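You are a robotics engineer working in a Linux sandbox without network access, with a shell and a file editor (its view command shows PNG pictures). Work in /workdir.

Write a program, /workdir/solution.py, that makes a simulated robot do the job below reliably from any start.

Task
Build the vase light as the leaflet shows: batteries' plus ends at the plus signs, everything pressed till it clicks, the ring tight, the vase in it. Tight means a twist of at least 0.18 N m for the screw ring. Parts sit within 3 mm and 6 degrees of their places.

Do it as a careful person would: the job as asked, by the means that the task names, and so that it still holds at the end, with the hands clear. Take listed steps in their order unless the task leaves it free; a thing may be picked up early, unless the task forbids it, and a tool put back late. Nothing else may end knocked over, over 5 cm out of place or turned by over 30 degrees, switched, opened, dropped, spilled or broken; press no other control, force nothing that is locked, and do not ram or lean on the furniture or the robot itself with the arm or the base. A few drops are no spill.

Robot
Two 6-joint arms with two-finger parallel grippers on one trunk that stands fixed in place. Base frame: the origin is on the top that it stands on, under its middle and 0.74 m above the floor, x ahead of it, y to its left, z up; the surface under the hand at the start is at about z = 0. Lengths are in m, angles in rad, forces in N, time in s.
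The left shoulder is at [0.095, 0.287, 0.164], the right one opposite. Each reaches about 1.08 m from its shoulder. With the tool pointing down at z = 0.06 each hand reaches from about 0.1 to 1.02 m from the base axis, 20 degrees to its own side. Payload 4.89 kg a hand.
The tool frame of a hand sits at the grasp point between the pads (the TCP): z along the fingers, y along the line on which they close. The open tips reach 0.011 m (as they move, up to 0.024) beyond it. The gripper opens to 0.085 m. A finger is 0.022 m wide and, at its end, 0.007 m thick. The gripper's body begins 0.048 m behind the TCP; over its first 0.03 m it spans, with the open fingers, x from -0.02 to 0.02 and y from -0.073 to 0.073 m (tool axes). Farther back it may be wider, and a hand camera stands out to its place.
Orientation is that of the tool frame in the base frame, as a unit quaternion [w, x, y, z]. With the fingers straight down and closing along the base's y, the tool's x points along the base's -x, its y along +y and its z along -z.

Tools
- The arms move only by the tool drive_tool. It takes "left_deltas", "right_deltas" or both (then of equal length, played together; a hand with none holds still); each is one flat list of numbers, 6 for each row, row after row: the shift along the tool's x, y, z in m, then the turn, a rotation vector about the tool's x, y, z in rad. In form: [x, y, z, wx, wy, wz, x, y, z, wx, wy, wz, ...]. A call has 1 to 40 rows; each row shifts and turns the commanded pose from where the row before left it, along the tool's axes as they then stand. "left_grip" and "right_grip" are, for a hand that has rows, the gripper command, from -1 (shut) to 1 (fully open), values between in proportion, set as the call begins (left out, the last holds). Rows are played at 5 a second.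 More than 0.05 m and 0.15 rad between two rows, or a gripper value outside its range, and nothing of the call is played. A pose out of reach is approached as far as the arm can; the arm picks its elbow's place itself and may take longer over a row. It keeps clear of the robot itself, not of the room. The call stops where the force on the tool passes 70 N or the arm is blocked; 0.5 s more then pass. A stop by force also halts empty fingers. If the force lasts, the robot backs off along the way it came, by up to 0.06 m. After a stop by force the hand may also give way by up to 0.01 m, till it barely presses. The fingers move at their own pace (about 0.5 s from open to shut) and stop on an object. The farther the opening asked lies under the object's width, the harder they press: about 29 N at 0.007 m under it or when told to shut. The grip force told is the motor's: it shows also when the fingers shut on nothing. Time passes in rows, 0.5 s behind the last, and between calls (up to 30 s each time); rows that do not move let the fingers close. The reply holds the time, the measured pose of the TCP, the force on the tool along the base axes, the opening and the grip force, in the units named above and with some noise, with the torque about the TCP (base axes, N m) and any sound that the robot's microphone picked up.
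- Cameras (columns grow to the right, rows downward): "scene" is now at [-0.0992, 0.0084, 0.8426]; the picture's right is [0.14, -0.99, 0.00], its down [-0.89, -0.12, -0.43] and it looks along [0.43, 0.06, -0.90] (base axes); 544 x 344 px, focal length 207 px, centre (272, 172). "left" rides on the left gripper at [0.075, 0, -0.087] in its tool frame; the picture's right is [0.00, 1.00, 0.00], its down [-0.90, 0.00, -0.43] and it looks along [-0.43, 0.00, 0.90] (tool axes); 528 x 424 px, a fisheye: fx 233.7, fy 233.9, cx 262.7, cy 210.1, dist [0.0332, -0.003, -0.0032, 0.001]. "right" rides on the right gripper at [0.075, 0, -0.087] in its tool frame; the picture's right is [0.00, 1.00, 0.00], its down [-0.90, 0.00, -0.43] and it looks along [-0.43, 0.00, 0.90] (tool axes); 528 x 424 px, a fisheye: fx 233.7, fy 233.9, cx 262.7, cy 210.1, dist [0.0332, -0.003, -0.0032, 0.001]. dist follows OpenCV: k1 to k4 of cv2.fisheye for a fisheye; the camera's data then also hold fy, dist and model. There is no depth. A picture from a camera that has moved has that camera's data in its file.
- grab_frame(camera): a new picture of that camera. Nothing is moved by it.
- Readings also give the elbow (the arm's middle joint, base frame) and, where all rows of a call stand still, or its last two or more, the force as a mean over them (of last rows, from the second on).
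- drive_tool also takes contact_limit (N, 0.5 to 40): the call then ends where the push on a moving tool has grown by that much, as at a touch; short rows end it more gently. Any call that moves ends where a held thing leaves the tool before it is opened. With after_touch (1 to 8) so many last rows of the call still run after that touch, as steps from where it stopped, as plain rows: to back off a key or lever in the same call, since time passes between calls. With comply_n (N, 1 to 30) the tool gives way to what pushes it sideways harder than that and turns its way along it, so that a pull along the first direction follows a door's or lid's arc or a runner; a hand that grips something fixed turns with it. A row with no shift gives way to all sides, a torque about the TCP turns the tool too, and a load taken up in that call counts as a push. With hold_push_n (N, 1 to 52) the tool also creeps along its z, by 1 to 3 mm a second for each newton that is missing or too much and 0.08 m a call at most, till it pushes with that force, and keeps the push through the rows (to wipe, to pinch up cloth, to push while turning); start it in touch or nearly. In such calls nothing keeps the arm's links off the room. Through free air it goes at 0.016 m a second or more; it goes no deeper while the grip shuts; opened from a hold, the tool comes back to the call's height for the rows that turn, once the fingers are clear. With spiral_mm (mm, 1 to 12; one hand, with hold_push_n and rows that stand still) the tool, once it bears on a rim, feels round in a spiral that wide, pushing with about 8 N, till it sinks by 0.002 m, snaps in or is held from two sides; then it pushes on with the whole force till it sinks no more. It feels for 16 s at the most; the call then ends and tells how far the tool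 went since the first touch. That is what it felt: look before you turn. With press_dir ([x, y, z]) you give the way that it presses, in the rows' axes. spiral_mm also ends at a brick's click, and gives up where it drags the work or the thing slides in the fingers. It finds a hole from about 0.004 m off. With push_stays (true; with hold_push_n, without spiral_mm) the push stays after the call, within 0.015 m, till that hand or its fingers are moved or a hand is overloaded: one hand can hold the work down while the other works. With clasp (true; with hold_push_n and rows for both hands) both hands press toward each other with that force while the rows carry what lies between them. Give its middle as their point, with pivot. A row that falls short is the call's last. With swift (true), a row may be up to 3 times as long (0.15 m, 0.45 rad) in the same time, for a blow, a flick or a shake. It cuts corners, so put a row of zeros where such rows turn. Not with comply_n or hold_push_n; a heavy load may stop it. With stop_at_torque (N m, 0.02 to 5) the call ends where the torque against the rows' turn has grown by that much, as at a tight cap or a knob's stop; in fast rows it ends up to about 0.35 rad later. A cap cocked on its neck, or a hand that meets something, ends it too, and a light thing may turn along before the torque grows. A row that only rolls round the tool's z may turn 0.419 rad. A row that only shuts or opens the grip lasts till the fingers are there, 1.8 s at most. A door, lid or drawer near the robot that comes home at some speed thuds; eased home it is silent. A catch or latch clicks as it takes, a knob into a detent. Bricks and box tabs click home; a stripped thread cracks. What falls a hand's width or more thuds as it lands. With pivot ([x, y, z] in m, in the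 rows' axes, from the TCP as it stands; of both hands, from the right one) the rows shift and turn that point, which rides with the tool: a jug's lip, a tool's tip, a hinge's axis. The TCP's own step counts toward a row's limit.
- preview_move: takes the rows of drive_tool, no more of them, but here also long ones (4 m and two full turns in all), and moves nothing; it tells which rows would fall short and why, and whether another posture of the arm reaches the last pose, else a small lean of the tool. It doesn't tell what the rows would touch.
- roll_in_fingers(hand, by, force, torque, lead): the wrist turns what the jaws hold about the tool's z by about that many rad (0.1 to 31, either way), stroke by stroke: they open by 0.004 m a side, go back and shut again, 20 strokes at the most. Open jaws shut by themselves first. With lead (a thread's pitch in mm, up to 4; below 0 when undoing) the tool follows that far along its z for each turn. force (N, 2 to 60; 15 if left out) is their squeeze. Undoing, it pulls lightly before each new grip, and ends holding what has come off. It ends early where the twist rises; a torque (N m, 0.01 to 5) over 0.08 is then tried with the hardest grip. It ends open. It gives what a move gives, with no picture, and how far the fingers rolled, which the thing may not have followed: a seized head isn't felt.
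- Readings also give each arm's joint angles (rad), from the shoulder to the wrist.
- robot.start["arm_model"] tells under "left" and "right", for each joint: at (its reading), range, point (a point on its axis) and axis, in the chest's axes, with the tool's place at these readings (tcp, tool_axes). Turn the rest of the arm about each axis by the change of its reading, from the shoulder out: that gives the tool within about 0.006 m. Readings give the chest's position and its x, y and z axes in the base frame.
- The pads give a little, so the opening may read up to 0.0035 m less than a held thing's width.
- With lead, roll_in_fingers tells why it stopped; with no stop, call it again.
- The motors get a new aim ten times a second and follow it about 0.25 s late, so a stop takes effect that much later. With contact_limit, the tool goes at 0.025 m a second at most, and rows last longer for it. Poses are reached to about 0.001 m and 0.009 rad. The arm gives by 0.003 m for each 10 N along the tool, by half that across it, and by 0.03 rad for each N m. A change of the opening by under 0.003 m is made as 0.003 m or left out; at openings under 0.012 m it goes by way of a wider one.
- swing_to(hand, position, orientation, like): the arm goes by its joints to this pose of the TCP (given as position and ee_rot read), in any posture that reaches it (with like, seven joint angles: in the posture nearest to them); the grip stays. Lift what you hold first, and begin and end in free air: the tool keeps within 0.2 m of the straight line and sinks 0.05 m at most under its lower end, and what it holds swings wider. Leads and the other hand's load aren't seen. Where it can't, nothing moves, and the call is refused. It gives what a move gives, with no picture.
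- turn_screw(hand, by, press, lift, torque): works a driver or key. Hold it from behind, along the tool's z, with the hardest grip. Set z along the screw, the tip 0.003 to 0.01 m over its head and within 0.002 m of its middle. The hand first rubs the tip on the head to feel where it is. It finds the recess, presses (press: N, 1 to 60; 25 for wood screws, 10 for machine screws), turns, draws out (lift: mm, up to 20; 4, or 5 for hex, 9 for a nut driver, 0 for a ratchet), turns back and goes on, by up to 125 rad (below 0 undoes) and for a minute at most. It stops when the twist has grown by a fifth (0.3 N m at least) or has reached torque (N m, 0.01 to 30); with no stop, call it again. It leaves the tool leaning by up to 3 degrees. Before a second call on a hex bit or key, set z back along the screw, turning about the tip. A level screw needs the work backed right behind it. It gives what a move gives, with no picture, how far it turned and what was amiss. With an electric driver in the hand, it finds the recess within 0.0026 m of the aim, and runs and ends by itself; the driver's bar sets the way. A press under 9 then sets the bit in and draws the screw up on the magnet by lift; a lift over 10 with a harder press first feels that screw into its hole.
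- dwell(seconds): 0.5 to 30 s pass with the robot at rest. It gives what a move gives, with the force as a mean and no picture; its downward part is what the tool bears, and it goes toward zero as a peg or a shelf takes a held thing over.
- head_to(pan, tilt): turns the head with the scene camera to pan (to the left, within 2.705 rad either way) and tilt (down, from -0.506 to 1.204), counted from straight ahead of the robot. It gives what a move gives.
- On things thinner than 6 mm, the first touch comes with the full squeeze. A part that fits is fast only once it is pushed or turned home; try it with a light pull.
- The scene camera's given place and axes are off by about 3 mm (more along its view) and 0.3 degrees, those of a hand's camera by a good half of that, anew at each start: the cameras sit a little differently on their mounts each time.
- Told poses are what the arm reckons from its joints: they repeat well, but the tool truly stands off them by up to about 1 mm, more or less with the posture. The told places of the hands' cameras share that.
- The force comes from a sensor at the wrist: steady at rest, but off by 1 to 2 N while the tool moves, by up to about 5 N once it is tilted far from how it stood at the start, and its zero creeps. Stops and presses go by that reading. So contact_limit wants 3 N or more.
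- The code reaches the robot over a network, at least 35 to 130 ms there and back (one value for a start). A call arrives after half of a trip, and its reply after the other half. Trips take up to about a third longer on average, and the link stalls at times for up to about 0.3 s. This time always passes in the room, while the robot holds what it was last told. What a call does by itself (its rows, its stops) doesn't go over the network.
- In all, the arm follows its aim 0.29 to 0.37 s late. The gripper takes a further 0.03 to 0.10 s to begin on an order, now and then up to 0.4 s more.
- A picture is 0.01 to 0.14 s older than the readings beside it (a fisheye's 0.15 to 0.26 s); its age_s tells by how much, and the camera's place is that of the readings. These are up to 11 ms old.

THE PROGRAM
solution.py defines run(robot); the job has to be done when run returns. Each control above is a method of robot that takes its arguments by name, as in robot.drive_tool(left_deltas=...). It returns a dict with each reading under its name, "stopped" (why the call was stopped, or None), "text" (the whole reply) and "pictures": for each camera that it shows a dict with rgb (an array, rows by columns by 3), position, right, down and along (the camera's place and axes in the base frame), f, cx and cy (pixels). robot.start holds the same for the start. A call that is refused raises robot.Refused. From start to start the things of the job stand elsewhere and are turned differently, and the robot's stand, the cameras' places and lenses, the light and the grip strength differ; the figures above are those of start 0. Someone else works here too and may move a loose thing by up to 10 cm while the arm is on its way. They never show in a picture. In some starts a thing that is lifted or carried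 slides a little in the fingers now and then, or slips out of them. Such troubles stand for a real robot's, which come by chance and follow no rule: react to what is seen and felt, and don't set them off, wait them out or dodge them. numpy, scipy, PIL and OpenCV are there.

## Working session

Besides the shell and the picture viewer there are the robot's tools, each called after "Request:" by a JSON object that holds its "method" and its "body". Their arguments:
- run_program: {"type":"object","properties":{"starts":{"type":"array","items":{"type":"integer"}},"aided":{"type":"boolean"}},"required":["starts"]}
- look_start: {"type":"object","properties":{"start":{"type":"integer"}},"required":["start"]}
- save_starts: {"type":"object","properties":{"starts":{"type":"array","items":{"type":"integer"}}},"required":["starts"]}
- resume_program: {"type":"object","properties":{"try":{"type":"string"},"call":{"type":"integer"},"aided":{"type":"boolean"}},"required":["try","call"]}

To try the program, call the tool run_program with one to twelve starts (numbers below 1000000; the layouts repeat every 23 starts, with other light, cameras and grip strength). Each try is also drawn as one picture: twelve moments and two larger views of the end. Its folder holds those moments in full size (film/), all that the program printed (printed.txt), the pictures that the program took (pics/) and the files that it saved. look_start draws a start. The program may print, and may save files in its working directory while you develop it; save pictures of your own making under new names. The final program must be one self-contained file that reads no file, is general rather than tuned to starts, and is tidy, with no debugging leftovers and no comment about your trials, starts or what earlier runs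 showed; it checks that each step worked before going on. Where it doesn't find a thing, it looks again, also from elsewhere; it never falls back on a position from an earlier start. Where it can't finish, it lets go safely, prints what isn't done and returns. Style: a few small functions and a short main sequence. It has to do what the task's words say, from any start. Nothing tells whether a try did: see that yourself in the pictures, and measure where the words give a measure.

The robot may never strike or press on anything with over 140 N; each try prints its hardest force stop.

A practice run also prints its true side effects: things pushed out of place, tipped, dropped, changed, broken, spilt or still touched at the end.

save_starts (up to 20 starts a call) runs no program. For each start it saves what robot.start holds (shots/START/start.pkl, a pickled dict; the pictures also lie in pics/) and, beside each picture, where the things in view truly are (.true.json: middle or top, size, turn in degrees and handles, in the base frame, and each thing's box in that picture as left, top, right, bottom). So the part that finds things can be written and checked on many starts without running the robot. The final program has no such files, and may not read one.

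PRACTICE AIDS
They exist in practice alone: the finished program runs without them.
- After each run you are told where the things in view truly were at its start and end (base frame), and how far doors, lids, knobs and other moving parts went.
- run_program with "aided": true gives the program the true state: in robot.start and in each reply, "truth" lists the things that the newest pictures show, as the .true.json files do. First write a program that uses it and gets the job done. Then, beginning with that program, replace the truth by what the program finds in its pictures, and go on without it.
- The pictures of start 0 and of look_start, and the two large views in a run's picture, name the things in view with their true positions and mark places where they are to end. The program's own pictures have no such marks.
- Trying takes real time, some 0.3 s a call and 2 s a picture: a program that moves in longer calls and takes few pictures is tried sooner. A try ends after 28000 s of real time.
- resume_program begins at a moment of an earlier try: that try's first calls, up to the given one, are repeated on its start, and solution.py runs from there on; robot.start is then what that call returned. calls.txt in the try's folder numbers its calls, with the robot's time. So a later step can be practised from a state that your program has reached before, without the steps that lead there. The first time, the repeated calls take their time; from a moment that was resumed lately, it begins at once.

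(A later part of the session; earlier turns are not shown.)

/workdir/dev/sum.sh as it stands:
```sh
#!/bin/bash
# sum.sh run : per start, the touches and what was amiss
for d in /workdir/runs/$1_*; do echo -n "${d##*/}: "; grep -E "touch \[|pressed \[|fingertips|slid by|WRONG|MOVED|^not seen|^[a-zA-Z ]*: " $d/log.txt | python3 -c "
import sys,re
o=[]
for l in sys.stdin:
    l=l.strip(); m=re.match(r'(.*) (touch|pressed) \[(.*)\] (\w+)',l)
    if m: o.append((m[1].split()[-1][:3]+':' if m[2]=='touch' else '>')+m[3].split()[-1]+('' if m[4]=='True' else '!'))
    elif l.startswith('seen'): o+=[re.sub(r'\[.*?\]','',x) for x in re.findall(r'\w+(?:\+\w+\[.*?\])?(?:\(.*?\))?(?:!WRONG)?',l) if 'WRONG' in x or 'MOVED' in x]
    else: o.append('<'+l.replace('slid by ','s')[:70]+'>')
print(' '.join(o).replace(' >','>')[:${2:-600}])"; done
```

Request:
{"method": "run_program", "body": {"starts": [232,237,238,239,240,241,242,243,244,245,246,247], "aided": true}}

```text
start 232: the program ran to its end; ended at 544 s after 307 calls; force stops 0; side effects: vl vase is still touched; picture: runs/023_start232/film.png
truly, at the start (base frame, m): walnut plinth middle [0.179, -0.071, 0.021], turned -161.0 degrees; diffuser cap middle [0.162, -0.364, 0.008], turned 15.0 degrees; orange bud vase middle [0.355, -0.116, 0.058], turned -180.0 degrees; battery middle [0.214, 0.216, 0.015], turned -82.0 degrees; battery middle [0.22, 0.172, 0.015], turned -82.0 degrees; battery cover middle [0.326, 0.136, 0.01], turned 167.0 degrees; lamp puck middle [0.33, -0.3, 0.012], turned -126.0 degrees; screw ring middle [0.314, -0.369, 0.016], turned -177.0 degrees; leaflet middle [0.559, -0.285, 0.133], turned -78.0 degrees; cell holder middle [0.217, 0.195, 0.006], turned -82.0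 degrees
truly, at the end (base frame, m): walnut plinth middle [0.179, -0.069, 0.021], turned -162.0 degrees; diffuser cap middle [0.125, -0.1, 0.049], turned 48.0 degrees; orange bud vase middle [0.124, -0.101, 0.118], turned 94.0 degrees; battery cover middle [0.232, -0.064, 0.037], turned -162.0 degrees; screw ring middle [0.124, -0.1, 0.052], turned 101.0 degrees; dimmer knob middle [0.156, -0.039, 0.039], turned 178.0 degrees; cell holder middle [0.217, 0.195, 0.006], turned -82.0 degrees
vase: the vase does not go in
vase: the vase does not go in
vase: the right hand did not arrive
vase: the vase does not go in
vase: the right hand did not arrive
vase: the vase does not go in
vase: the right hand did not arrive
vase: the vase does not go in
Not done: the vase is not in its place
cpu 22.6

start 237: the program ran to its end; ended at 492 s after 280 calls; force stops 0; side effects: none; picture: runs/023_start237/film.png
truly, at the start (base frame, m): walnut plinth middle [0.284, 0.398, 0.021], turned -58.0 degrees; diffuser cap middle [0.414, 0.176, 0.008], turned 105.0 degrees; orange bud vase middle [0.119, -0.05, 0.058], turned -54.0 degrees; battery middle [0.616, 0.537, 0.015], turned -129.0 degrees; battery middle [0.588, 0.503, 0.015], turned -129.0 degrees; battery cover middle [0.531, 0.331, 0.01], turned -31.0 degrees; lamp puck middle [0.276, 0.043, 0.012], turned 179.0 degrees; screw ring middle [0.112, 0.067, 0.016], turned -85.0 degrees; dimmer knob middle [0.41, 0.495, 0.009], turned 143.0 degrees; leaflet middle [0.506, 0.034, 0.133], turned -128.0 degrees; cell holder middle [0.603, 0.521, 0.006], turned -129.0 degrees
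truly, at the end (base frame, m): walnut plinth middle [0.306, 0.366, 0.021], turned -110.0 degrees; diffuser cap middle [0.296, 0.304, 0.049], turned 85.0 degrees; orange bud vase middle [0.296, 0.305, 0.118], turned -28.0 degrees; battery cover middle [0.335, 0.411, 0.037], turned 71.0 degrees; screw ring middle [0.296, 0.304, 0.052], turned -144.0 degrees; dimmer knob middle [0.268, 0.367, 0.039], turned 156.0 degrees; leaflet middle [0.506, 0.034, 0.133], turned -128.0 degrees
first battery fingertips:  0.0 True
cpu 20.2

start 238: the program ran to its end; ended at 382 s after 203 calls; force stops 0; side effects: none; picture: runs/023_start238/film.png
truly, at the start (base frame, m): walnut plinth middle [0.192, -0.048, 0.021], turned 95.0 degrees; diffuser cap middle [0.298, -0.245, 0.008], turned -106.0 degrees; orange bud vase middle [0.3, -0.402, 0.058], turned -179.0 degrees; battery middle [0.336, 0.256, 0.015], turned -93.0 degrees; battery middle [0.334, 0.212, 0.015], turned -93.0 degrees; battery cover middle [0.221, 0.172, 0.01], turned -110.0 degrees; lamp puck middle [0.126, -0.232, 0.012], turned -93.0 degrees; screw ring middle [0.05, -0.172, 0.016], turned -112.0 degrees; dimmer knob middle [0.265, 0.34, 0.009], turned 165.0 degrees; leaflet middle [0.624, -0.115, 0.133], turned -98.0 degrees; cell holder middle [0.335, 0.235, 0.006], turned -93.0 degrees
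truly, at the end (base frame, m): walnut plinth middle [0.192, -0.046, 0.021], turned 94.0 degrees; diffuser cap middle [0.176, 0.015, 0.05], turned -117.0 degrees; orange bud vase middle [0.176, 0.015, 0.118], turned 155.0 degrees; battery cover middle [0.184, -0.099, 0.037], turned -87.0 degrees; screw ring middle [0.176, 0.015, 0.052], turned 92.0 degrees; dimmer knob middle [0.227, -0.032, 0.039], turned -146.0 degrees; cell holder middle [0.335, 0.235, 0.006], turned -93.0 degrees
cpu 13.3

start 239: the program ran to its end; ended at 269 s after 151 calls; force stops 0; side effects: vl ring is still touched; picture: runs/023_start239/film.png
truly, at the start (base frame, m): walnut plinth middle [0.36, 0.372, 0.021], turned 112.0 degrees; diffuser cap middle [0.263, 0.148, 0.008], turned -89.0 degrees; orange bud vase middle [0.107, 0.117, 0.058], turned 28.0 degrees; battery middle [0.562, 0.536, 0.015], turned -112.0 degrees; battery middle [0.546, 0.496, 0.015], turned -112.0 degrees; battery cover middle [0.291, 0.622, 0.01], turned -86.0 degrees; lamp puck middle [0.135, 0.264, 0.012], turned -41.0 degrees; screw ring middle [0.026, 0.252, 0.016], turned 161.0 degrees; dimmer knob middle [0.494, 0.424, 0.009], turned -66.0 degrees; leaflet middle [0.503, -0.033, 0.133], turned -140.0 degrees; cell holder middle [0.554, 0.517, 0.006], turned -112.0 degrees
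truly, at the end (base frame, m): walnut plinth middle [0.361, 0.372, 0.021], turned 112.0 degrees; diffuser cap middle [0.327, 0.425, 0.05], turned -37.0 degrees; orange bud vase middle [0.107, 0.117, 0.058], turned 28.0 degrees; battery cover middle [0.369, 0.32, 0.037], turned 112.0 degrees; lamp puck middle [0.326, 0.425, 0.041], turned -139.0 degrees; screw ring middle [-0.061, 0.177, 0.156], turned 70.0 degrees; dimmer knob middle [0.494, 0.424, 0.009], turned -66.0 degrees; dome nut middle [-0.107, -0.048, 0.009], turned -135.0 degrees; corner post middle [-0.057, -0.106, 0.054], turned -135.0 degrees; dome nut middle [-0.146, -0.087, 0.009], turned -135.0 degrees; corner post middle [-0.092, -0.141, 0.054], turned -135.0 degrees; dome nut middle [-0.185, -0.126, 0.009], turned -135.0 degrees; post holder middle [-0.11, -0.159, 0.012], turned -135.0 degrees; corner post middle [-0.127, -0.177, 0.054], turned -135.0 degrees
screw ring: the right hand did not arrive
screw ring: the right hand did not arrive
screw ring: the right hand did not arrive
screw ring: the right hand did not arrive
screw ring: the right hand did not arrive
screw ring: the right hand did not arrive
screw ring: the right hand did not arrive
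screw ring: the right hand did not arrive
Not done: the screw ring is not in its place
cpu 9.9

start 240: the program ran to its end; ended at 531 s after 296 calls; force stops 0; side effects: none; picture: runs/023_start240/film.png
truly, at the start (base frame, m): walnut plinth middle [0.397, 0.303, 0.021], turned 16.0 degrees; diffuser cap middle [0.194, 0.365, 0.008], turned -25.0 degrees; orange bud vase middle [0.282, 0.136, 0.058], turned -24.0 degrees; battery middle [0.618, 0.396, 0.015], turned -144.0 degrees; battery middle [0.582, 0.37, 0.015], turned -144.0 degrees; battery cover middle [0.612, 0.56, 0.01], turned 152.0 degrees; lamp puck middle [0.031, 0.125, 0.012], turned 8.0 degrees; screw ring middle [0.089, 0.273, 0.016], turned -88.0 degrees; dimmer knob middle [0.301, 0.503, 0.009], turned -23.0 degrees; leaflet middle [0.525, -0.01, 0.133], turned -132.0 degrees
truly, at the end (base frame, m): walnut plinth middle [0.398, 0.303, 0.021], turned 16.0 degrees; diffuser cap middle [0.454, 0.332, 0.05], turned -101.0 degrees; orange bud vase middle [0.454, 0.332, 0.118], turned -7.0 degrees; battery cover middle [0.345, 0.3, 0.037], turned 16.0 degrees; screw ring middle [0.454, 0.332, 0.052], turned -142.0 degrees; dimmer knob middle [0.419, 0.272, 0.039], turned -15.0 degrees; cell holder middle [0.6, 0.383, 0.006], turned -144.0 degrees; corner post middle [-0.057, -0.106, 0.054], turned -135.0 degrees; corner post middle [-0.092, -0.141, 0.054], turned -135.0 degrees; leaflet middle [0.525, -0.01, 0.133], turned -132.0 degrees; corner post middle [-0.127, -0.177, 0.054], turned -135.0 degrees; lantern roof middle [-0.042, -0.269, 0.028], turned -135.0 degrees; post holder middle [-0.11, -0.159, 0.012], turned -135.0 degrees
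first battery: the first battery is not in the fingers
second battery: the second battery is not in the fingers
screw ring: the screw ring is not in the fingers
cpu 20.7

start 241: the program ran to its end; ended at 425 s after 231 calls; force stops 0; side effects: none; picture: runs/023_start241/film.png
truly, at the start (base frame, m): walnut plinth middle [0.183, -0.095, 0.021], turned 29.0 degrees; diffuser cap middle [0.353, -0.071, 0.008], turned 121.0 degrees; orange bud vase middle [0.356, -0.31, 0.058], turned 142.0 degrees; battery middle [0.357, 0.225, 0.015], turned -86.0 degrees; battery middle [0.36, 0.181, 0.015], turned -86.0 degrees; battery cover middle [0.196, 0.269, 0.01], turned -11.0 degrees; lamp puck middle [0.413, -0.187, 0.012], turned -125.0 degrees; screw ring middle [0.245, -0.477, 0.016], turned -128.0 degrees; dimmer knob middle [0.461, 0.063, 0.009], turned -80.0 degrees; leaflet middle [0.605, -0.226, 0.133], turned -91.0 degrees; cell holder middle [0.358, 0.204, 0.006], turned -86.0 degrees; corner post middle [0.285, -0.665, 0.054], turned -90.0 degrees; lantern roof middle [0.41, -0.77, 0.028], turned -90.0 degrees
truly, at the end (base frame, m): walnut plinth middle [0.183, -0.094, 0.021], turned 28.0 degrees; diffuser cap middle [0.232, -0.053, 0.05], turned 134.0 degrees; orange bud vase middle [0.231, -0.054, 0.118], turned 110.0 degrees; battery cover middle [0.131, -0.108, 0.037], turned -151.0 degrees; screw ring middle [0.232, -0.054, 0.052], turned -156.0 degrees; dimmer knob middle [0.21, -0.12, 0.039], turned 176.0 degrees; cell holder middle [0.359, 0.204, 0.006], turned -86.0 degrees
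cpu 25.9

start 242: the program ran to its end; ended at 446 s after 258 calls; force stops 0; side effects: none; picture: runs/023_start242/film.png
truly, at the start (base frame, m): walnut plinth middle [0.23, -0.274, 0.021], turned -4.0 degrees; diffuser cap middle [0.287, -0.483, 0.008], turned 149.0 degrees; orange bud vase middle [0.411, -0.393, 0.058], turned 126.0 degrees; battery middle [0.069, 0.192, 0.015], turned -37.0 degrees; battery middle [0.104, 0.165, 0.015], turned -37.0 degrees; battery cover middle [0.163, -0.047, 0.01], turned -120.0 degrees; lamp puck middle [0.452, -0.241, 0.012], turned 20.0 degrees; screw ring middle [0.441, -0.484, 0.016], turned 127.0 degrees; dimmer knob middle [0.082, -0.173, 0.009], turned -163.0 degrees; leaflet middle [0.538, -0.012, 0.133], turned -38.0 degrees; corner post middle [0.601, -0.552, 0.054], turned -45.0 degrees; corner post middle [0.636, -0.587, 0.054], turned -45.0 degrees; dome nut middle [0.543, -0.603, 0.009], turned -45.0 degrees; dome nut middle [0.582, -0.641, 0.009], turned -45.0 degrees; corner post middle [0.672, -0.622, 0.054], turned -45.0 degrees; dome nut middle [0.621, -0.68, 0.009], turned -45.0 degrees
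truly, at the end (base frame, m): walnut plinth middle [0.228, -0.274, 0.021], turned -4.0 degrees; diffuser cap middle [0.29, -0.267, 0.05], turned -111.0 degrees; orange bud vase middle [0.291, -0.267, 0.118], turned 152.0 degrees; battery cover middle [0.177, -0.258, 0.037], turned 176.0 degrees; screw ring middle [0.291, -0.266, 0.052], turned -156.0 degrees; dimmer knob middle [0.237, -0.31, 0.039], turned -154.0 degrees; leaflet middle [0.538, -0.012, 0.133], turned -38.0 degrees
cpu 11.1

start 243: the program ran to its end; ended at 344 s after 213 calls; force stops 0; side effects: none; picture: runs/023_start243/film.png
truly, at the start (base frame, m): walnut plinth middle [0.355, 0.337, 0.021], turned -117.0 degrees; diffuser cap middle [0.16, 0.228, 0.008], turned -71.0 degrees; orange bud vase middle [0.242, 0.04, 0.058], turned 70.0 degrees; battery middle [0.609, 0.427, 0.015], turned -145.0 degrees; battery middle [0.573, 0.402, 0.015], turned -145.0 degrees; battery cover middle [0.347, 0.581, 0.01], turned -54.0 degrees; lamp puck middle [0.21, 0.262, 0.012], turned 140.0 degrees; screw ring middle [0.073, 0.169, 0.016], turned -25.0 degrees; dimmer knob middle [0.585, 0.555, 0.009], turned -80.0 degrees; leaflet middle [0.522, 0.027, 0.133], turned -121.0 degrees; cell holder middle [0.592, 0.415, 0.006], turned -145.0 degrees
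truly, at the end (base frame, m): walnut plinth middle [0.355, 0.338, 0.021], turned -117.0 degrees; diffuser cap middle [0.337, 0.277, 0.05], turned -83.0 degrees; orange bud vase middle [0.338, 0.277, 0.118], turned 13.0 degrees; battery cover middle [0.39, 0.379, 0.037], turned -117.0 degrees; screw ring middle [0.338, 0.277, 0.052], turned 60.0 degrees; dimmer knob middle [0.318, 0.344, 0.039], turned -96.0 degrees; leaflet middle [0.522, 0.027, 0.133], turned -121.0 degrees; cell holder middle [0.592, 0.415, 0.006], turned -145.0 degrees
second battery fingertips:  -0.4 True
cpu 10.5

start 244: the program crashed; ended at 26 s after 13 calls; force stops 0; side effects: none; picture: runs/023_start244/film.png
truly, at the start (base frame, m): walnut plinth middle [0.347, 0.206, 0.021], turned -135.0 degrees; diffuser cap middle [0.203, 0.133, 0.008], turned -125.0 degrees; orange bud vase middle [0.071, 0.115, 0.058], turned 80.0 degrees; battery middle [0.668, 0.399, 0.015], turned -100.0 degrees; battery middle [0.66, 0.356, 0.015], turned -100.0 degrees; battery cover middle [0.257, 0.394, 0.01], turned 81.0 degrees; lamp puck middle [0.122, 0.02, 0.012], turned -137.0 degrees; screw ring middle [0.186, 0.31, 0.016], turned 128.0 degrees; dimmer knob middle [0.53, 0.596, 0.009], turned -16.0 degrees; leaflet middle [0.483, 0.002, 0.133], turned -140.0 degrees
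truly, at the end (base frame, m): walnut plinth middle [0.347, 0.206, 0.021], turned -135.0 degrees; diffuser cap middle [0.203, 0.133, 0.008], turned -125.0 degrees; orange bud vase middle [0.071, 0.115, 0.058], turned 80.0 degrees; battery middle [0.668, 0.399, 0.015], turned -100.0 degrees; battery middle [0.66, 0.356, 0.015], turned -100.0 degrees; battery cover middle [0.257, 0.394, 0.01], turned 81.0 degrees; lamp puck middle [0.122, 0.02, 0.012], turned -137.0 degrees; screw ring middle [0.186, 0.31, 0.016], turned 128.0 degrees; dimmer knob middle [0.53, 0.596, 0.009], turned -16.0 degrees; cell holder middle [0.664, 0.379, 0.006], turned -100.0 degrees; leaflet middle [0.483, 0.002, 0.133], turned -140.0 degrees
       ~~~~~~~~^^^^^^^^^^^^^^^^^^^^^
  File "solution.py", line 617, in notice
    finds = {part: self.find(picture, part, self.places[part]) for part in loose
                   ~~~~~~~~~^^^^^^^^^^^^^^^^^^^^^^^^^^^^^^^^^^
  File "solution.py", line 602, in find
    return find_part(picture, part, guess, self.fitted if part == PLINTH else ())
  File "solution.py", line 464, in find_part
    for place in (guess.copy(), picture.centred(*SHAPES[part.kind][0], guess, nudges(turn))):
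                                ~~~~~~~~~~~~~~~^^^^^^^^^^^^^^^^^^^^^^^^^^^^^^^^^^^^^^^^^^^^
  File "solution.py", line 391, in centred
    image = self.shows[colour] * self.open
            ^^^^^^^^^^
    val = self.func(instance)
  File "solution.py", line 362, in shows
    local = typical = np.median(warm[warm[:, 0] > np.percentile(warm[:, 0], 70) - 0.4], axis=0)
                                                  ~~~~~~~~~~~~~^^^^^^^^^^^^^^^^
    return _quantile_unchecked(
        a, q, axis, out, overwrite_input, method, keepdims, weights)
    return _ureduce(a,
                    func=_quantile_ureduce_func,
    ...<5 lines>...
                    overwrite_input=overwrite_input,
                    method=method)
    r = func(a, **kwargs)
    result = _quantile(arr,
                       quantiles=q,
    ...<2 lines>...
                       out=out,
                       weights=wgt)
    slices_having_nans = np.isnan(arr[-1, ...])
                                  ~~~^^^^^^^^^
IndexError: index -1 is out of bounds for axis 0 with size 0

start 245: the program ran to its end; ended at 421 s after 237 calls; force stops 0; side effects: none; picture: runs/023_start245/film.png
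truly, at the start (base frame, m): walnut plinth middle [0.342, 0.338, 0.021], turned 148.0 degrees; diffuser cap middle [0.056, 0.103, 0.008], turned -130.0 degrees; orange bud vase middle [0.338, 0.107, 0.058], turned -160.0 degrees; battery middle [0.493, 0.432, 0.015], turned -96.0 degrees; battery middle [0.488, 0.388, 0.015], turned -96.0 degrees; battery cover middle [0.584, 0.51, 0.01], turned 57.0 degrees; lamp puck middle [0.252, 0.046, 0.012], turned 179.0 degrees; screw ring middle [0.171, 0.299, 0.016], turned 102.0 degrees; dimmer knob middle [0.437, 0.691, 0.009], turned 164.0 degrees; leaflet middle [0.482, 0.012, 0.133], turned -139.0 degrees; cell holder middle [0.491, 0.411, 0.006], turned -96.0 degrees
truly, at the end (base frame, m): walnut plinth middle [0.342, 0.338, 0.021], turned 148.0 degrees; diffuser cap middle [0.284, 0.36, 0.05], turned -103.0 degrees; orange bud vase middle [0.283, 0.361, 0.118], turned -71.0 degrees; battery cover middle [0.38, 0.3, 0.037], turned 148.0 degrees; screw ring middle [0.283, 0.361, 0.052], turned -133.0 degrees; dimmer knob middle [0.351, 0.375, 0.039], turned 88.0 degrees; cell holder middle [0.491, 0.411, 0.006], turned -96.0 degrees; leaflet middle [0.482, 0.012, 0.133], turned -139.0 degrees
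lamp puck: the left hand can't get over the place of the lamp puck
lamp puck: the left hand can't get over the place of the lamp puck
cpu 18.4

start 246: the program ran to its end; ended at 443 s after 256 calls; force stops 0; side effects: none; picture: runs/023_start246/film.png
truly, at the start (base frame, m): walnut plinth middle [0.306, 0.203, 0.021], turned -179.0 degrees; diffuser cap middle [0.311, 0.421, 0.008], turned -87.0 degrees; orange bud vase middle [0.158, 0.015, 0.058], turned 137.0 degrees; battery middle [0.597, 0.551, 0.015], turned -119.0 degrees; battery middle [0.576, 0.513, 0.015], turned -119.0 degrees; battery cover middle [0.503, 0.624, 0.01], turned 74.0 degrees; lamp puck middle [0.114, 0.124, 0.012], turned -139.0 degrees; screw ring middle [-0.015, 0.247, 0.016], turned 74.0 degrees; dimmer knob middle [0.436, 0.281, 0.009], turned -169.0 degrees; leaflet middle [0.516, 0.007, 0.133], turned -127.0 degrees; cell holder middle [0.587, 0.533, 0.006], turned -119.0 degrees
truly, at the end (base frame, m): walnut plinth middle [0.305, 0.203, 0.021], turned -179.0 degrees; diffuser cap middle [0.243, 0.19, 0.05], turned 49.0 degrees; orange bud vase middle [0.244, 0.19, 0.118], turned -102.0 degrees; battery cover middle [0.357, 0.191, 0.037], turned 0.0 degrees; lamp puck middle [0.243, 0.19, 0.041], turned -78.0 degrees; screw ring middle [0.243, 0.19, 0.052], turned -175.0 degrees; dimmer knob middle [0.293, 0.239, 0.039], turned 129.0 degrees; leaflet middle [0.516, 0.007, 0.133], turned -127.0 degrees
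vase: the vase does not go in
vase: the vase does not go in
cpu 16.7

start 247: the program crashed; ended at 4 s after 3 calls; force stops 0; side effects: none; picture: runs/023_start247/film.png
truly, at the start (base frame, m): walnut plinth middle [0.3, 0.429, 0.021], turned -95.0 degrees; diffuser cap middle [0.253, 0.23, 0.008], turned -14.0 degrees; orange bud vase middle [0.231, 0.102, 0.058], turned 38.0 degrees; battery middle [0.633, 0.516, 0.015], turned -141.0 degrees; battery middle [0.598, 0.489, 0.015], turned -141.0 degrees; battery cover middle [0.528, 0.612, 0.01], turned -14.0 degrees; lamp puck middle [0.126, 0.043, 0.012], turned 116.0 degrees; screw ring middle [0.152, 0.184, 0.016], turned 21.0 degrees; dimmer knob middle [0.657, 0.64, 0.009], turned -123.0 degrees; leaflet middle [0.521, 0.032, 0.133], turned -117.0 degrees; cell holder middle [0.617, 0.503, 0.006], turned -141.0 degrees
truly, at the end (base frame, m): walnut plinth middle [0.3, 0.429, 0.021], turned -95.0 degrees; diffuser cap middle [0.253, 0.23, 0.008], turned -14.0 degrees; orange bud vase middle [0.231, 0.102, 0.058], turned 38.0 degrees; battery middle [0.633, 0.516, 0.015], turned -141.0 degrees; battery middle [0.598, 0.489, 0.015], turned -141.0 degrees; battery cover middle [0.528, 0.612, 0.01], turned -14.0 degrees; lamp puck middle [0.126, 0.043, 0.012], turned 116.0 degrees; screw ring middle [0.152, 0.184, 0.016], turned 21.0 degrees; dimmer knob middle [0.657, 0.64, 0.009], turned -123.0 degrees; leaflet middle [0.521, 0.032, 0.133], turned -117.0 degrees; cell holder middle [0.617, 0.503, 0.006], turned -141.0 degrees
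Traceback (most recent call last):
  File "solution.py", line 1347, in run
    t=_time.process_time(); _core_run(_Spy(robot)); print('cpu',round(_time.process_time()-t,1))
                            ~~~~~~~~~^^^^^^^^^^^^^
  File "solution.py", line 1278, in run
    room.survey()
    ~~~~~~~~~~~^^
  File "solution.py", line 662, in survey
    self.table = find_table(scene)
                 ~~~~~~~~~~^^^^^^^
  File "solution.py", line 506, in find_table
    yaw = yaws[np.argmin([np.ptp(points @ [np.cos(yaw), np.sin(yaw)]) for yaw in yaws])]
                          ~~~~~~^^^^^^^^^^^^^^^^^^^^^^^^^^^^^^^^^^^^^
ValueError: zero-size array to reduction operation maximum which has no identity
```

```bash
cd /workdir; bash dev/sum.sh 023
```

```text
023_start232: rin+MOVED(-2.0 1.5) bat:5.4>0.7 bat:17.8>-0. cov:1.5>0.6 puc:10.5>0.8 cap:-0.2 rin:4.1 kno:0.4>-0.9 vas:24.4>24.4! <vase: the vase does not go in> vas:24.3>24.3! <vase: the vase does not go in> <vase: the right hand did not arrive> vas:23.8>23.8! <vase: the vase does not go in> <vase: the right hand did not arrive> vas:23.5>23.5! <vase: the vase does not go in> <vase: the right hand did not arrive> vas:23.1>23.1! <vase: the vase does not go in> <Not done: the vase is not in its place>
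023_start237: pli+MOVED(1.5 1.5 0.2d) bat:4.3>3.4! <first battery fingertips:  0.0 True> bat:4.7>2.7 cov:3.9>2.5 puc:6.9>0.2 cap:1.9 rin:4.5 kno:2.>0.2 vas:2.4>2.4!
023_start238: bat:4.3>-0.2 bat:4.2>0. cov:1.9>0.7 puc:9.1>0.2 cap:-0.9 rin:4.4 kno:9.1>0.7 vas:0.4
023_start239: bat:4.1>-0.4 bat:4.2>-1.1 cov:2.5>1.2 puc:7.3>-0.1 cap:0.4 <screw ring: the right hand did not arrive> <screw ring: the right hand did not arrive> <screw ring: the right hand did not arrive> <screw ring: the right hand did not arrive> <screw ring: the right hand did not arrive> <screw ring: the right hand did not arrive> <screw ring: the right hand did not arrive> <screw ring: the right hand did not arrive> <Not done: the screw ring is not in its place>
023_start240: <first battery: the first battery is not in the fingers> bat:4.4>0. <second battery: the second battery is not in the fingers> bat:4.4>-2.4 cov:1.7>0.3 puc:6.2>-0.4 cap:0.7 <screw ring: the screw ring is not in the fingers> rin:4.6 kno:1.9>-3.2 <s-0.0 1> vas:-0.2
023_start241: <s4.5> bat:2.5>-2.4 bat:3.9>-0.1 <s4.1> cov:0.3>-0.8 puc:10.9>0.8 cap:-0.1 rin:3.9 kno:7.7>-0.8 vas:0.5
023_start242: bat:4.1>-2.3 bat:4.5>-2.5 cov:1.9>0.7 puc:5.9>-0.5 cap:-0.2 rin:5.9 kno:7.2>-3.1 vas:-0.8
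023_start243: bat:3.7>-0.1 bat:4.7>3.3! <second battery fingertips:  -0.4 True> cov:-0.2>-1.5 puc:10.2>0.7 cap:-0.4 rin+MOVED(-0.7 0.8) rin:3. kno:1.7>0.3 vas:-0.6
023_start244: 
023_start245: bat:3.5>-2.9 bat:4.5>0.3 cov:1.3>-0.1 <lamp puck: the left hand can't get over the place of the lamp puck> <lamp puck: the left hand can't get over the place of the lamp puck> puc:10.5>0.4 cap:0.9 rin:4. kno:1.8>-0.4 vas:-0.3
023_start246: bat:4.4>0.3 bat:4.7>0.1 <s2.9> cov:0.4>-0.9 puc:10.4>0.8 cap:-0.8 rin:5.6 kno:1.6>-2.4 <s7.7> vas:-5.8! <vase: the vase does not go in> vas:-6.1! <vase: the vase does not go in> vas:0.3
023_start247: 
```

```bash
cd /workdir && wc -l src/*.py && cat dev/build.sh && cat src/a_head.py src/b_kit.py src/c_body.py
```

```text
   68 src/a_head.py
   54 src/b_kit.py
   94 src/c_body.py
  316 src/d_see.py
  153 src/e_room.py
  247 src/f_arm.py
  350 src/g_job.py
 1282 total
#!/bin/bash
# build.sh [aided|spy|final]
cd /workdir; cat src/*.py > solution.py
[ "$1" = aided ] && cat dev/aided.py >> solution.py
[ "$1" != final ] && cat dev/hook.py >> solution.py
python3 -c "import ast;ast.parse(open('solution.py').read())"; wc -l solution.py
"""Builds the vase light: batteries, cover, lamp puck, diffuser cap, screw ring, knob and vase.

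Lengths are in m, angles in rad, forces in N. A pose is a 4 x 4 matrix in the base frame; a
thing's own frame lies under its middle, with x along its length.
"""
from dataclasses import dataclass, replace
from functools import cache, cached_property
from itertools import product

import cv2
import numpy as np
from numpy.linalg import inv, norm
from scipy.ndimage import map_coordinates
from scipy.sparse.csgraph import dijkstra
from scipy.spatial import ConvexHull
from scipy.spatial.distance import cdist
from scipy.spatial.transform import Rotation


class Trouble(Exception):
    """A step did not work."""


# ---------------------------------------------------------------------------- poses

RANDOM = np.random.default_rng(0)
UP = np.array([0.0, 0.0, 1.0])
TOOL_DOWN = np.diag([-1.0, 1.0, -1.0, 1.0])


def frame(position, rotation):
    result = np.zeros(rotation.shape[:-2] + (4, 4))
    result[..., :3, :3], result[..., :3, 3], result[..., 3, 3] = rotation, position, 1.0
    return result


def pose(x=0.0, y=0.0, z=0.0, yaw=0.0, pitch=0.0):
    return frame([x, y, z], Rotation.from_euler("ZY", [yaw, pitch]).as_matrix())


def spins(count):
    return np.array([pose(yaw=yaw) for yaw in np.linspace(0, 2 * np.pi, count, endpoint=False)])


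def transformed(by, points):
    return points @ np.swapaxes(by[..., :3, :3], -1, -2) + by[..., None, :3, 3]


def step_between(a, b):
    """The shift and the rotation vector that lead from pose a to pose b, along a's axes."""
    change = inv(a) @ b
    return np.concatenate([change[..., :3, 3], Rotation.from_matrix(change[..., :3, :3]).as_rotvec()], -1)


def stepped(a, step):
    return a @ frame(step[..., :3], Rotation.from_rotvec(step[..., 3:]).as_matrix())


def line(a, b, spacing=0.04):
    """Poses along the straight way from a to b, without a."""
    step = step_between(a, b)
    count = int(max(norm(step[:3]) / spacing, norm(step[3:]) / 0.14)) + 1
    return stepped(a, np.outer(np.arange(1, count + 1) / count, step))


def apart(a, b):
    return norm(a[:2, 3] - b[:2, 3])

# ---------------------------------------------------------------------------- the kit

@dataclass(frozen=True)
class Part:
    name: str
    size: tuple             # length, width, height
    corner: float           # radius of the outline's corners
    grip_at: tuple          # where the TCP stands to hold it
    handle: tuple           # length and width of what the fingers close on
    seat: tuple = ()        # x, y, z and yaw of its place, in the plinth's frame
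    rests: float = 0        # how high over its place it rests before it is pressed or screwed in

    @property
    def kind(self):
        return self.name.split()[-1]

    @property
    def clicks(self):
        return self.kind in ("battery", "cover", "puck", "knob")

    @property
    def is_round(self):
        return self.size[0] == self.size[1]

    def width_in(self, grip):
        return norm(grip[:2, 1] * self.handle)

    def opening_for(self, grip):
        return self.width_in(grip) + 0.013

    def on(self, plinth):
        return plinth @ pose(*self.seat)

    def block(self, place):
        return place, self.size, self.corner


COLLAR, SHAFT, BAY = (0.062, 0.012), (0.012, -0.036), (-0.052, 0.012)
PLINTH = Part("plinth", (0.2, 0.11, 0.03), 0.008, (*COLLAR, 0.054), (0.044, 0.044))
# A battery's x points to its plus end.
BATTERY = Part("first battery", (0.05, 0.014, 0.014), 0, (0, 0, 0.028), (0.05, 0.014), (-0.068, 0.012, 0.012, np.pi / 2), 0.004)
SECOND_BATTERY = replace(BATTERY, name="second battery", seat=(-0.036, 0.012, 0.012, np.pi / 2))
COVER = Part("battery cover", (0.086, 0.061, 0.019), 0.004, (0, 0, 0.032), (0.03, 0.014), (*BAY, 0.027), 0.0015)
PUCK = Part("lamp puck", (0.032, 0.032, 0.023), 0.016, (0, 0, 0.037), (0.032, 0.032), (*COLLAR, 0.03), 0.009)
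CAP = Part("diffuser cap", (0.041, 0.041, 0.015), 0.0205, (0, 0, 0.026), (0.041, 0.041), (*COLLAR, 0.042))
RING = Part("screw ring", (0.056, 0.056, 0.032), 0.028, (0, 0, 0.028), (0.055, 0.055), (*COLLAR, 0.036), 0.004)
KNOB = Part("dimmer knob", (0.022, 0.022, 0.017), 0.011, (0, 0, 0.027), (0.021, 0.021), (*SHAFT, 0.03), 0.0015)
VASE = Part("vase", (0.056, 0.056, 0.115), 0.028, (0, 0, 0.11), (0.034, 0.034), (*COLLAR, 0.06))
STEPS = [BATTERY, SECOND_BATTERY, COVER, PUCK, CAP, RING, KNOB, VASE]
THREAD_PITCH, THREAD_ANGLE = 0.002, 4 * np.pi
IN_HOLDER = 0.008   # how high the batteries lie in their holder
ON_PLINTH = 0.009   # what lies higher than this lies on the plinth
LEAFLET_LEAN = pose(pitch=0.52)


# ---------------------------------------------------------------------------- the robot's shape

SIDE = {"left": 1, "right": -1}
UPPER_ARM, FOREARM, WRIST_STEP, WRIST_ASIDE, HAND_LENGTH = 0.425, 0.392, 0.1, 0.134, 0.242
FINGERTIPS = 0.024  # how far the shut fingers reach beyond the TCP
# Joints are counted as: heading, lift, elbow, and the hand's pitch, tilt and roll.
JOINT_LOW = np.array([-2.9, -1.5, 0.3, -1.0, -1.0, -2.9])
JOINT_HIGH = np.array([2.9, 1.8, 2.73, 1.0, 1.0, 2.9])
JOINT_COST = np.array([1.0, 0.8, 0.6, 0.5, 0.5, 0.3])
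COLUMN, TRUNK, HAND = slice(0, 3), slice(0, 13), slice(24, None)  # groups of an arm's spheres


def shoulder_of(hand):
    return np.array([0.06, 0.42 * SIDE[hand], 0.164])


def joints_at(hand, tools):
    """The joints, elbow up, that reach these poses of the TCP; NaN where there are none."""
    wrist = tools[..., :3, 3] - HAND_LENGTH * tools[..., :3, 2] - shoulder_of(hand)
    with np.errstate(invalid="ignore"):
        out = np.sqrt(wrist[..., 0] ** 2 + wrist[..., 1] ** 2 - WRIST_ASIDE ** 2)
        heading = np.angle((wrist[..., 0] + 1j * wrist[..., 1]) * (np.nan_to_num(out) + 1j * SIDE[hand] * WRIST_ASIDE))
        turned = Rotation.from_euler("z", -heading) * Rotation.from_matrix((tools @ TOOL_DOWN)[..., :3, :3])
        pitch, tilt, roll = turned.as_euler("YXZ").T
        ahead, above = out - WRIST_STEP * np.cos(pitch), wrist[..., 2] + WRIST_STEP * np.sin(pitch)
        elbow = np.arccos((ahead ** 2 + above ** 2 - UPPER_ARM ** 2 - FOREARM ** 2) / (2 * UPPER_ARM * FOREARM))
    lift = np.arctan2(ahead, above) - np.arctan2(FOREARM * np.sin(elbow), UPPER_ARM + FOREARM * np.cos(elbow))
    return np.stack([heading, lift, elbow, pitch, tilt, roll], -1)


def hand_spheres(opening, load):
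    """Rows of x, y, z and radius that cover the gripper, its camera and its load, in the tool's frame."""
    spheres = [(0, 0, z, 0.042) for z in (-0.26, -0.22, -0.18, -0.14, -0.1)]
    spheres += [(0.075, 0, -0.1, 0.028), (0.04, 0, -0.115, 0.025), (-0.04, 0, -0.125, 0.025)]
    for side in (-1, 1):
        pad = side * opening / 2
        spheres += [(0, side * 0.052, -0.064, 0.022), (0, pad + side * 0.016, -0.035, 0.018),
                    (0, pad + side * 0.004, -0.008, 0.013), (0, pad + side * 0.002, 0.012, 0.012)]
    if load:
        radius = max(load.size[:2]) / 2
        spheres += [(0, 0, load.grip_at[2] - share * load.size[2], radius) for share in (0.3, 0.6)]
    return np.array(spheres)


def arm_shape(hand, joints, opening=0.085, load=None):
    """For each row of joints: the TCP's pose, and spheres that cover the whole arm."""
    heading, lift, elbow, pitch = (joints[:, i, None] for i in range(4))
    ahead = np.hstack([np.cos(heading), np.sin(heading), 0 * heading])
    inward = SIDE[hand] * np.cross(ahead, UP)
    shoulder = shoulder_of(hand) + 0 * ahead
    bend = shoulder + UPPER_ARM * (ahead * np.sin(lift) + UP * np.cos(lift))
    wrist = bend + FOREARM * (ahead * np.sin(lift + elbow) + UP * np.cos(lift + elbow))
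    knee = wrist + WRIST_ASIDE * inward
    flange = knee + WRIST_STEP * (ahead * np.cos(pitch) - UP * np.sin(pitch))
    axes = (Rotation.from_euler("z", joints[:, 0]) * Rotation.from_euler("YXZ", joints[:, 3:])).as_matrix() @ TOOL_DOWN[:3, :3]
    tools = frame(flange + HAND_LENGTH * axes[..., 2], axes)
    links = [(shoulder - 0.13 * UP, shoulder, 0.064, 3),
             (shoulder + 0.05 * inward, shoulder + 0.158 * inward, 0.06, 3),
             (shoulder + 0.138 * inward, bend + 0.138 * inward, 0.054, 7),
             (bend + 0.03 * inward, bend + 0.16 * inward, 0.06, 3),
             (bend, wrist, 0.043, 8),
             (wrist - 0.03 * inward, knee, 0.042, 4),
             (knee, flange, 0.042, 3)]
    covers = hand_spheres(opening, load)
    centres = [np.linspace(a, b, count, axis=1) for a, b, _, count in links] + [transformed(tools, covers[:, :3])]
    radii = np.concatenate([[radius] * count for *_, radius, count in links] + [covers[:, 3]])
    return tools, np.dstack([np.hstack(centres), np.tile(radii, (len(joints), 1))])


def gap_to_spheres(spheres, others):
    """For each set of spheres, the smallest gap to the others (one set for all, or one for each)."""
    a, b = spheres[..., :3], others[..., :3]
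    squared = (a * a).sum(-1)[..., None] + (b * b).sum(-1)[..., None, :] - 2 * a @ np.swapaxes(b, -1, -2)
    return (np.sqrt(np.abs(squared)) - spheres[..., 3, None] - others[..., None, :, 3]).min((-1, -2))


def gap_to_blocks(spheres, blocks):
    """The same for blocks, each given by the pose of its foot, its size and its corner radius."""
    gap = np.full(len(spheres), np.inf)
    for foot, size, corner in blocks:
        half = np.array(size) / 2
        outside = np.abs(transformed(inv(foot), spheres[..., :3]) - half * UP) - half + [corner, corner, 0]
        sideways = norm(np.maximum(outside[..., :2], 0), axis=-1) - corner
        distance = np.hypot(np.maximum(sideways, 0), np.maximum(outside[..., 2], 0))
        gap = np.minimum(gap, (distance - spheres[..., 3]).min(-1))
    return gap


CAMERA_POST = [(pose(), (0.095, 0.095, 0.09), 0.047),
               (pose(-0.025, 0, 0.085), (0.2, 0.056, 0.018), 0.0),
               (pose(0, 0, 0.1, pitch=-0.24), (0.05, 0.04, 0.28), 0.02),
               (pose(-0.07, 0, 0.35, pitch=-0.1), (0.07, 0.05, 0.6), 0.025)]
```

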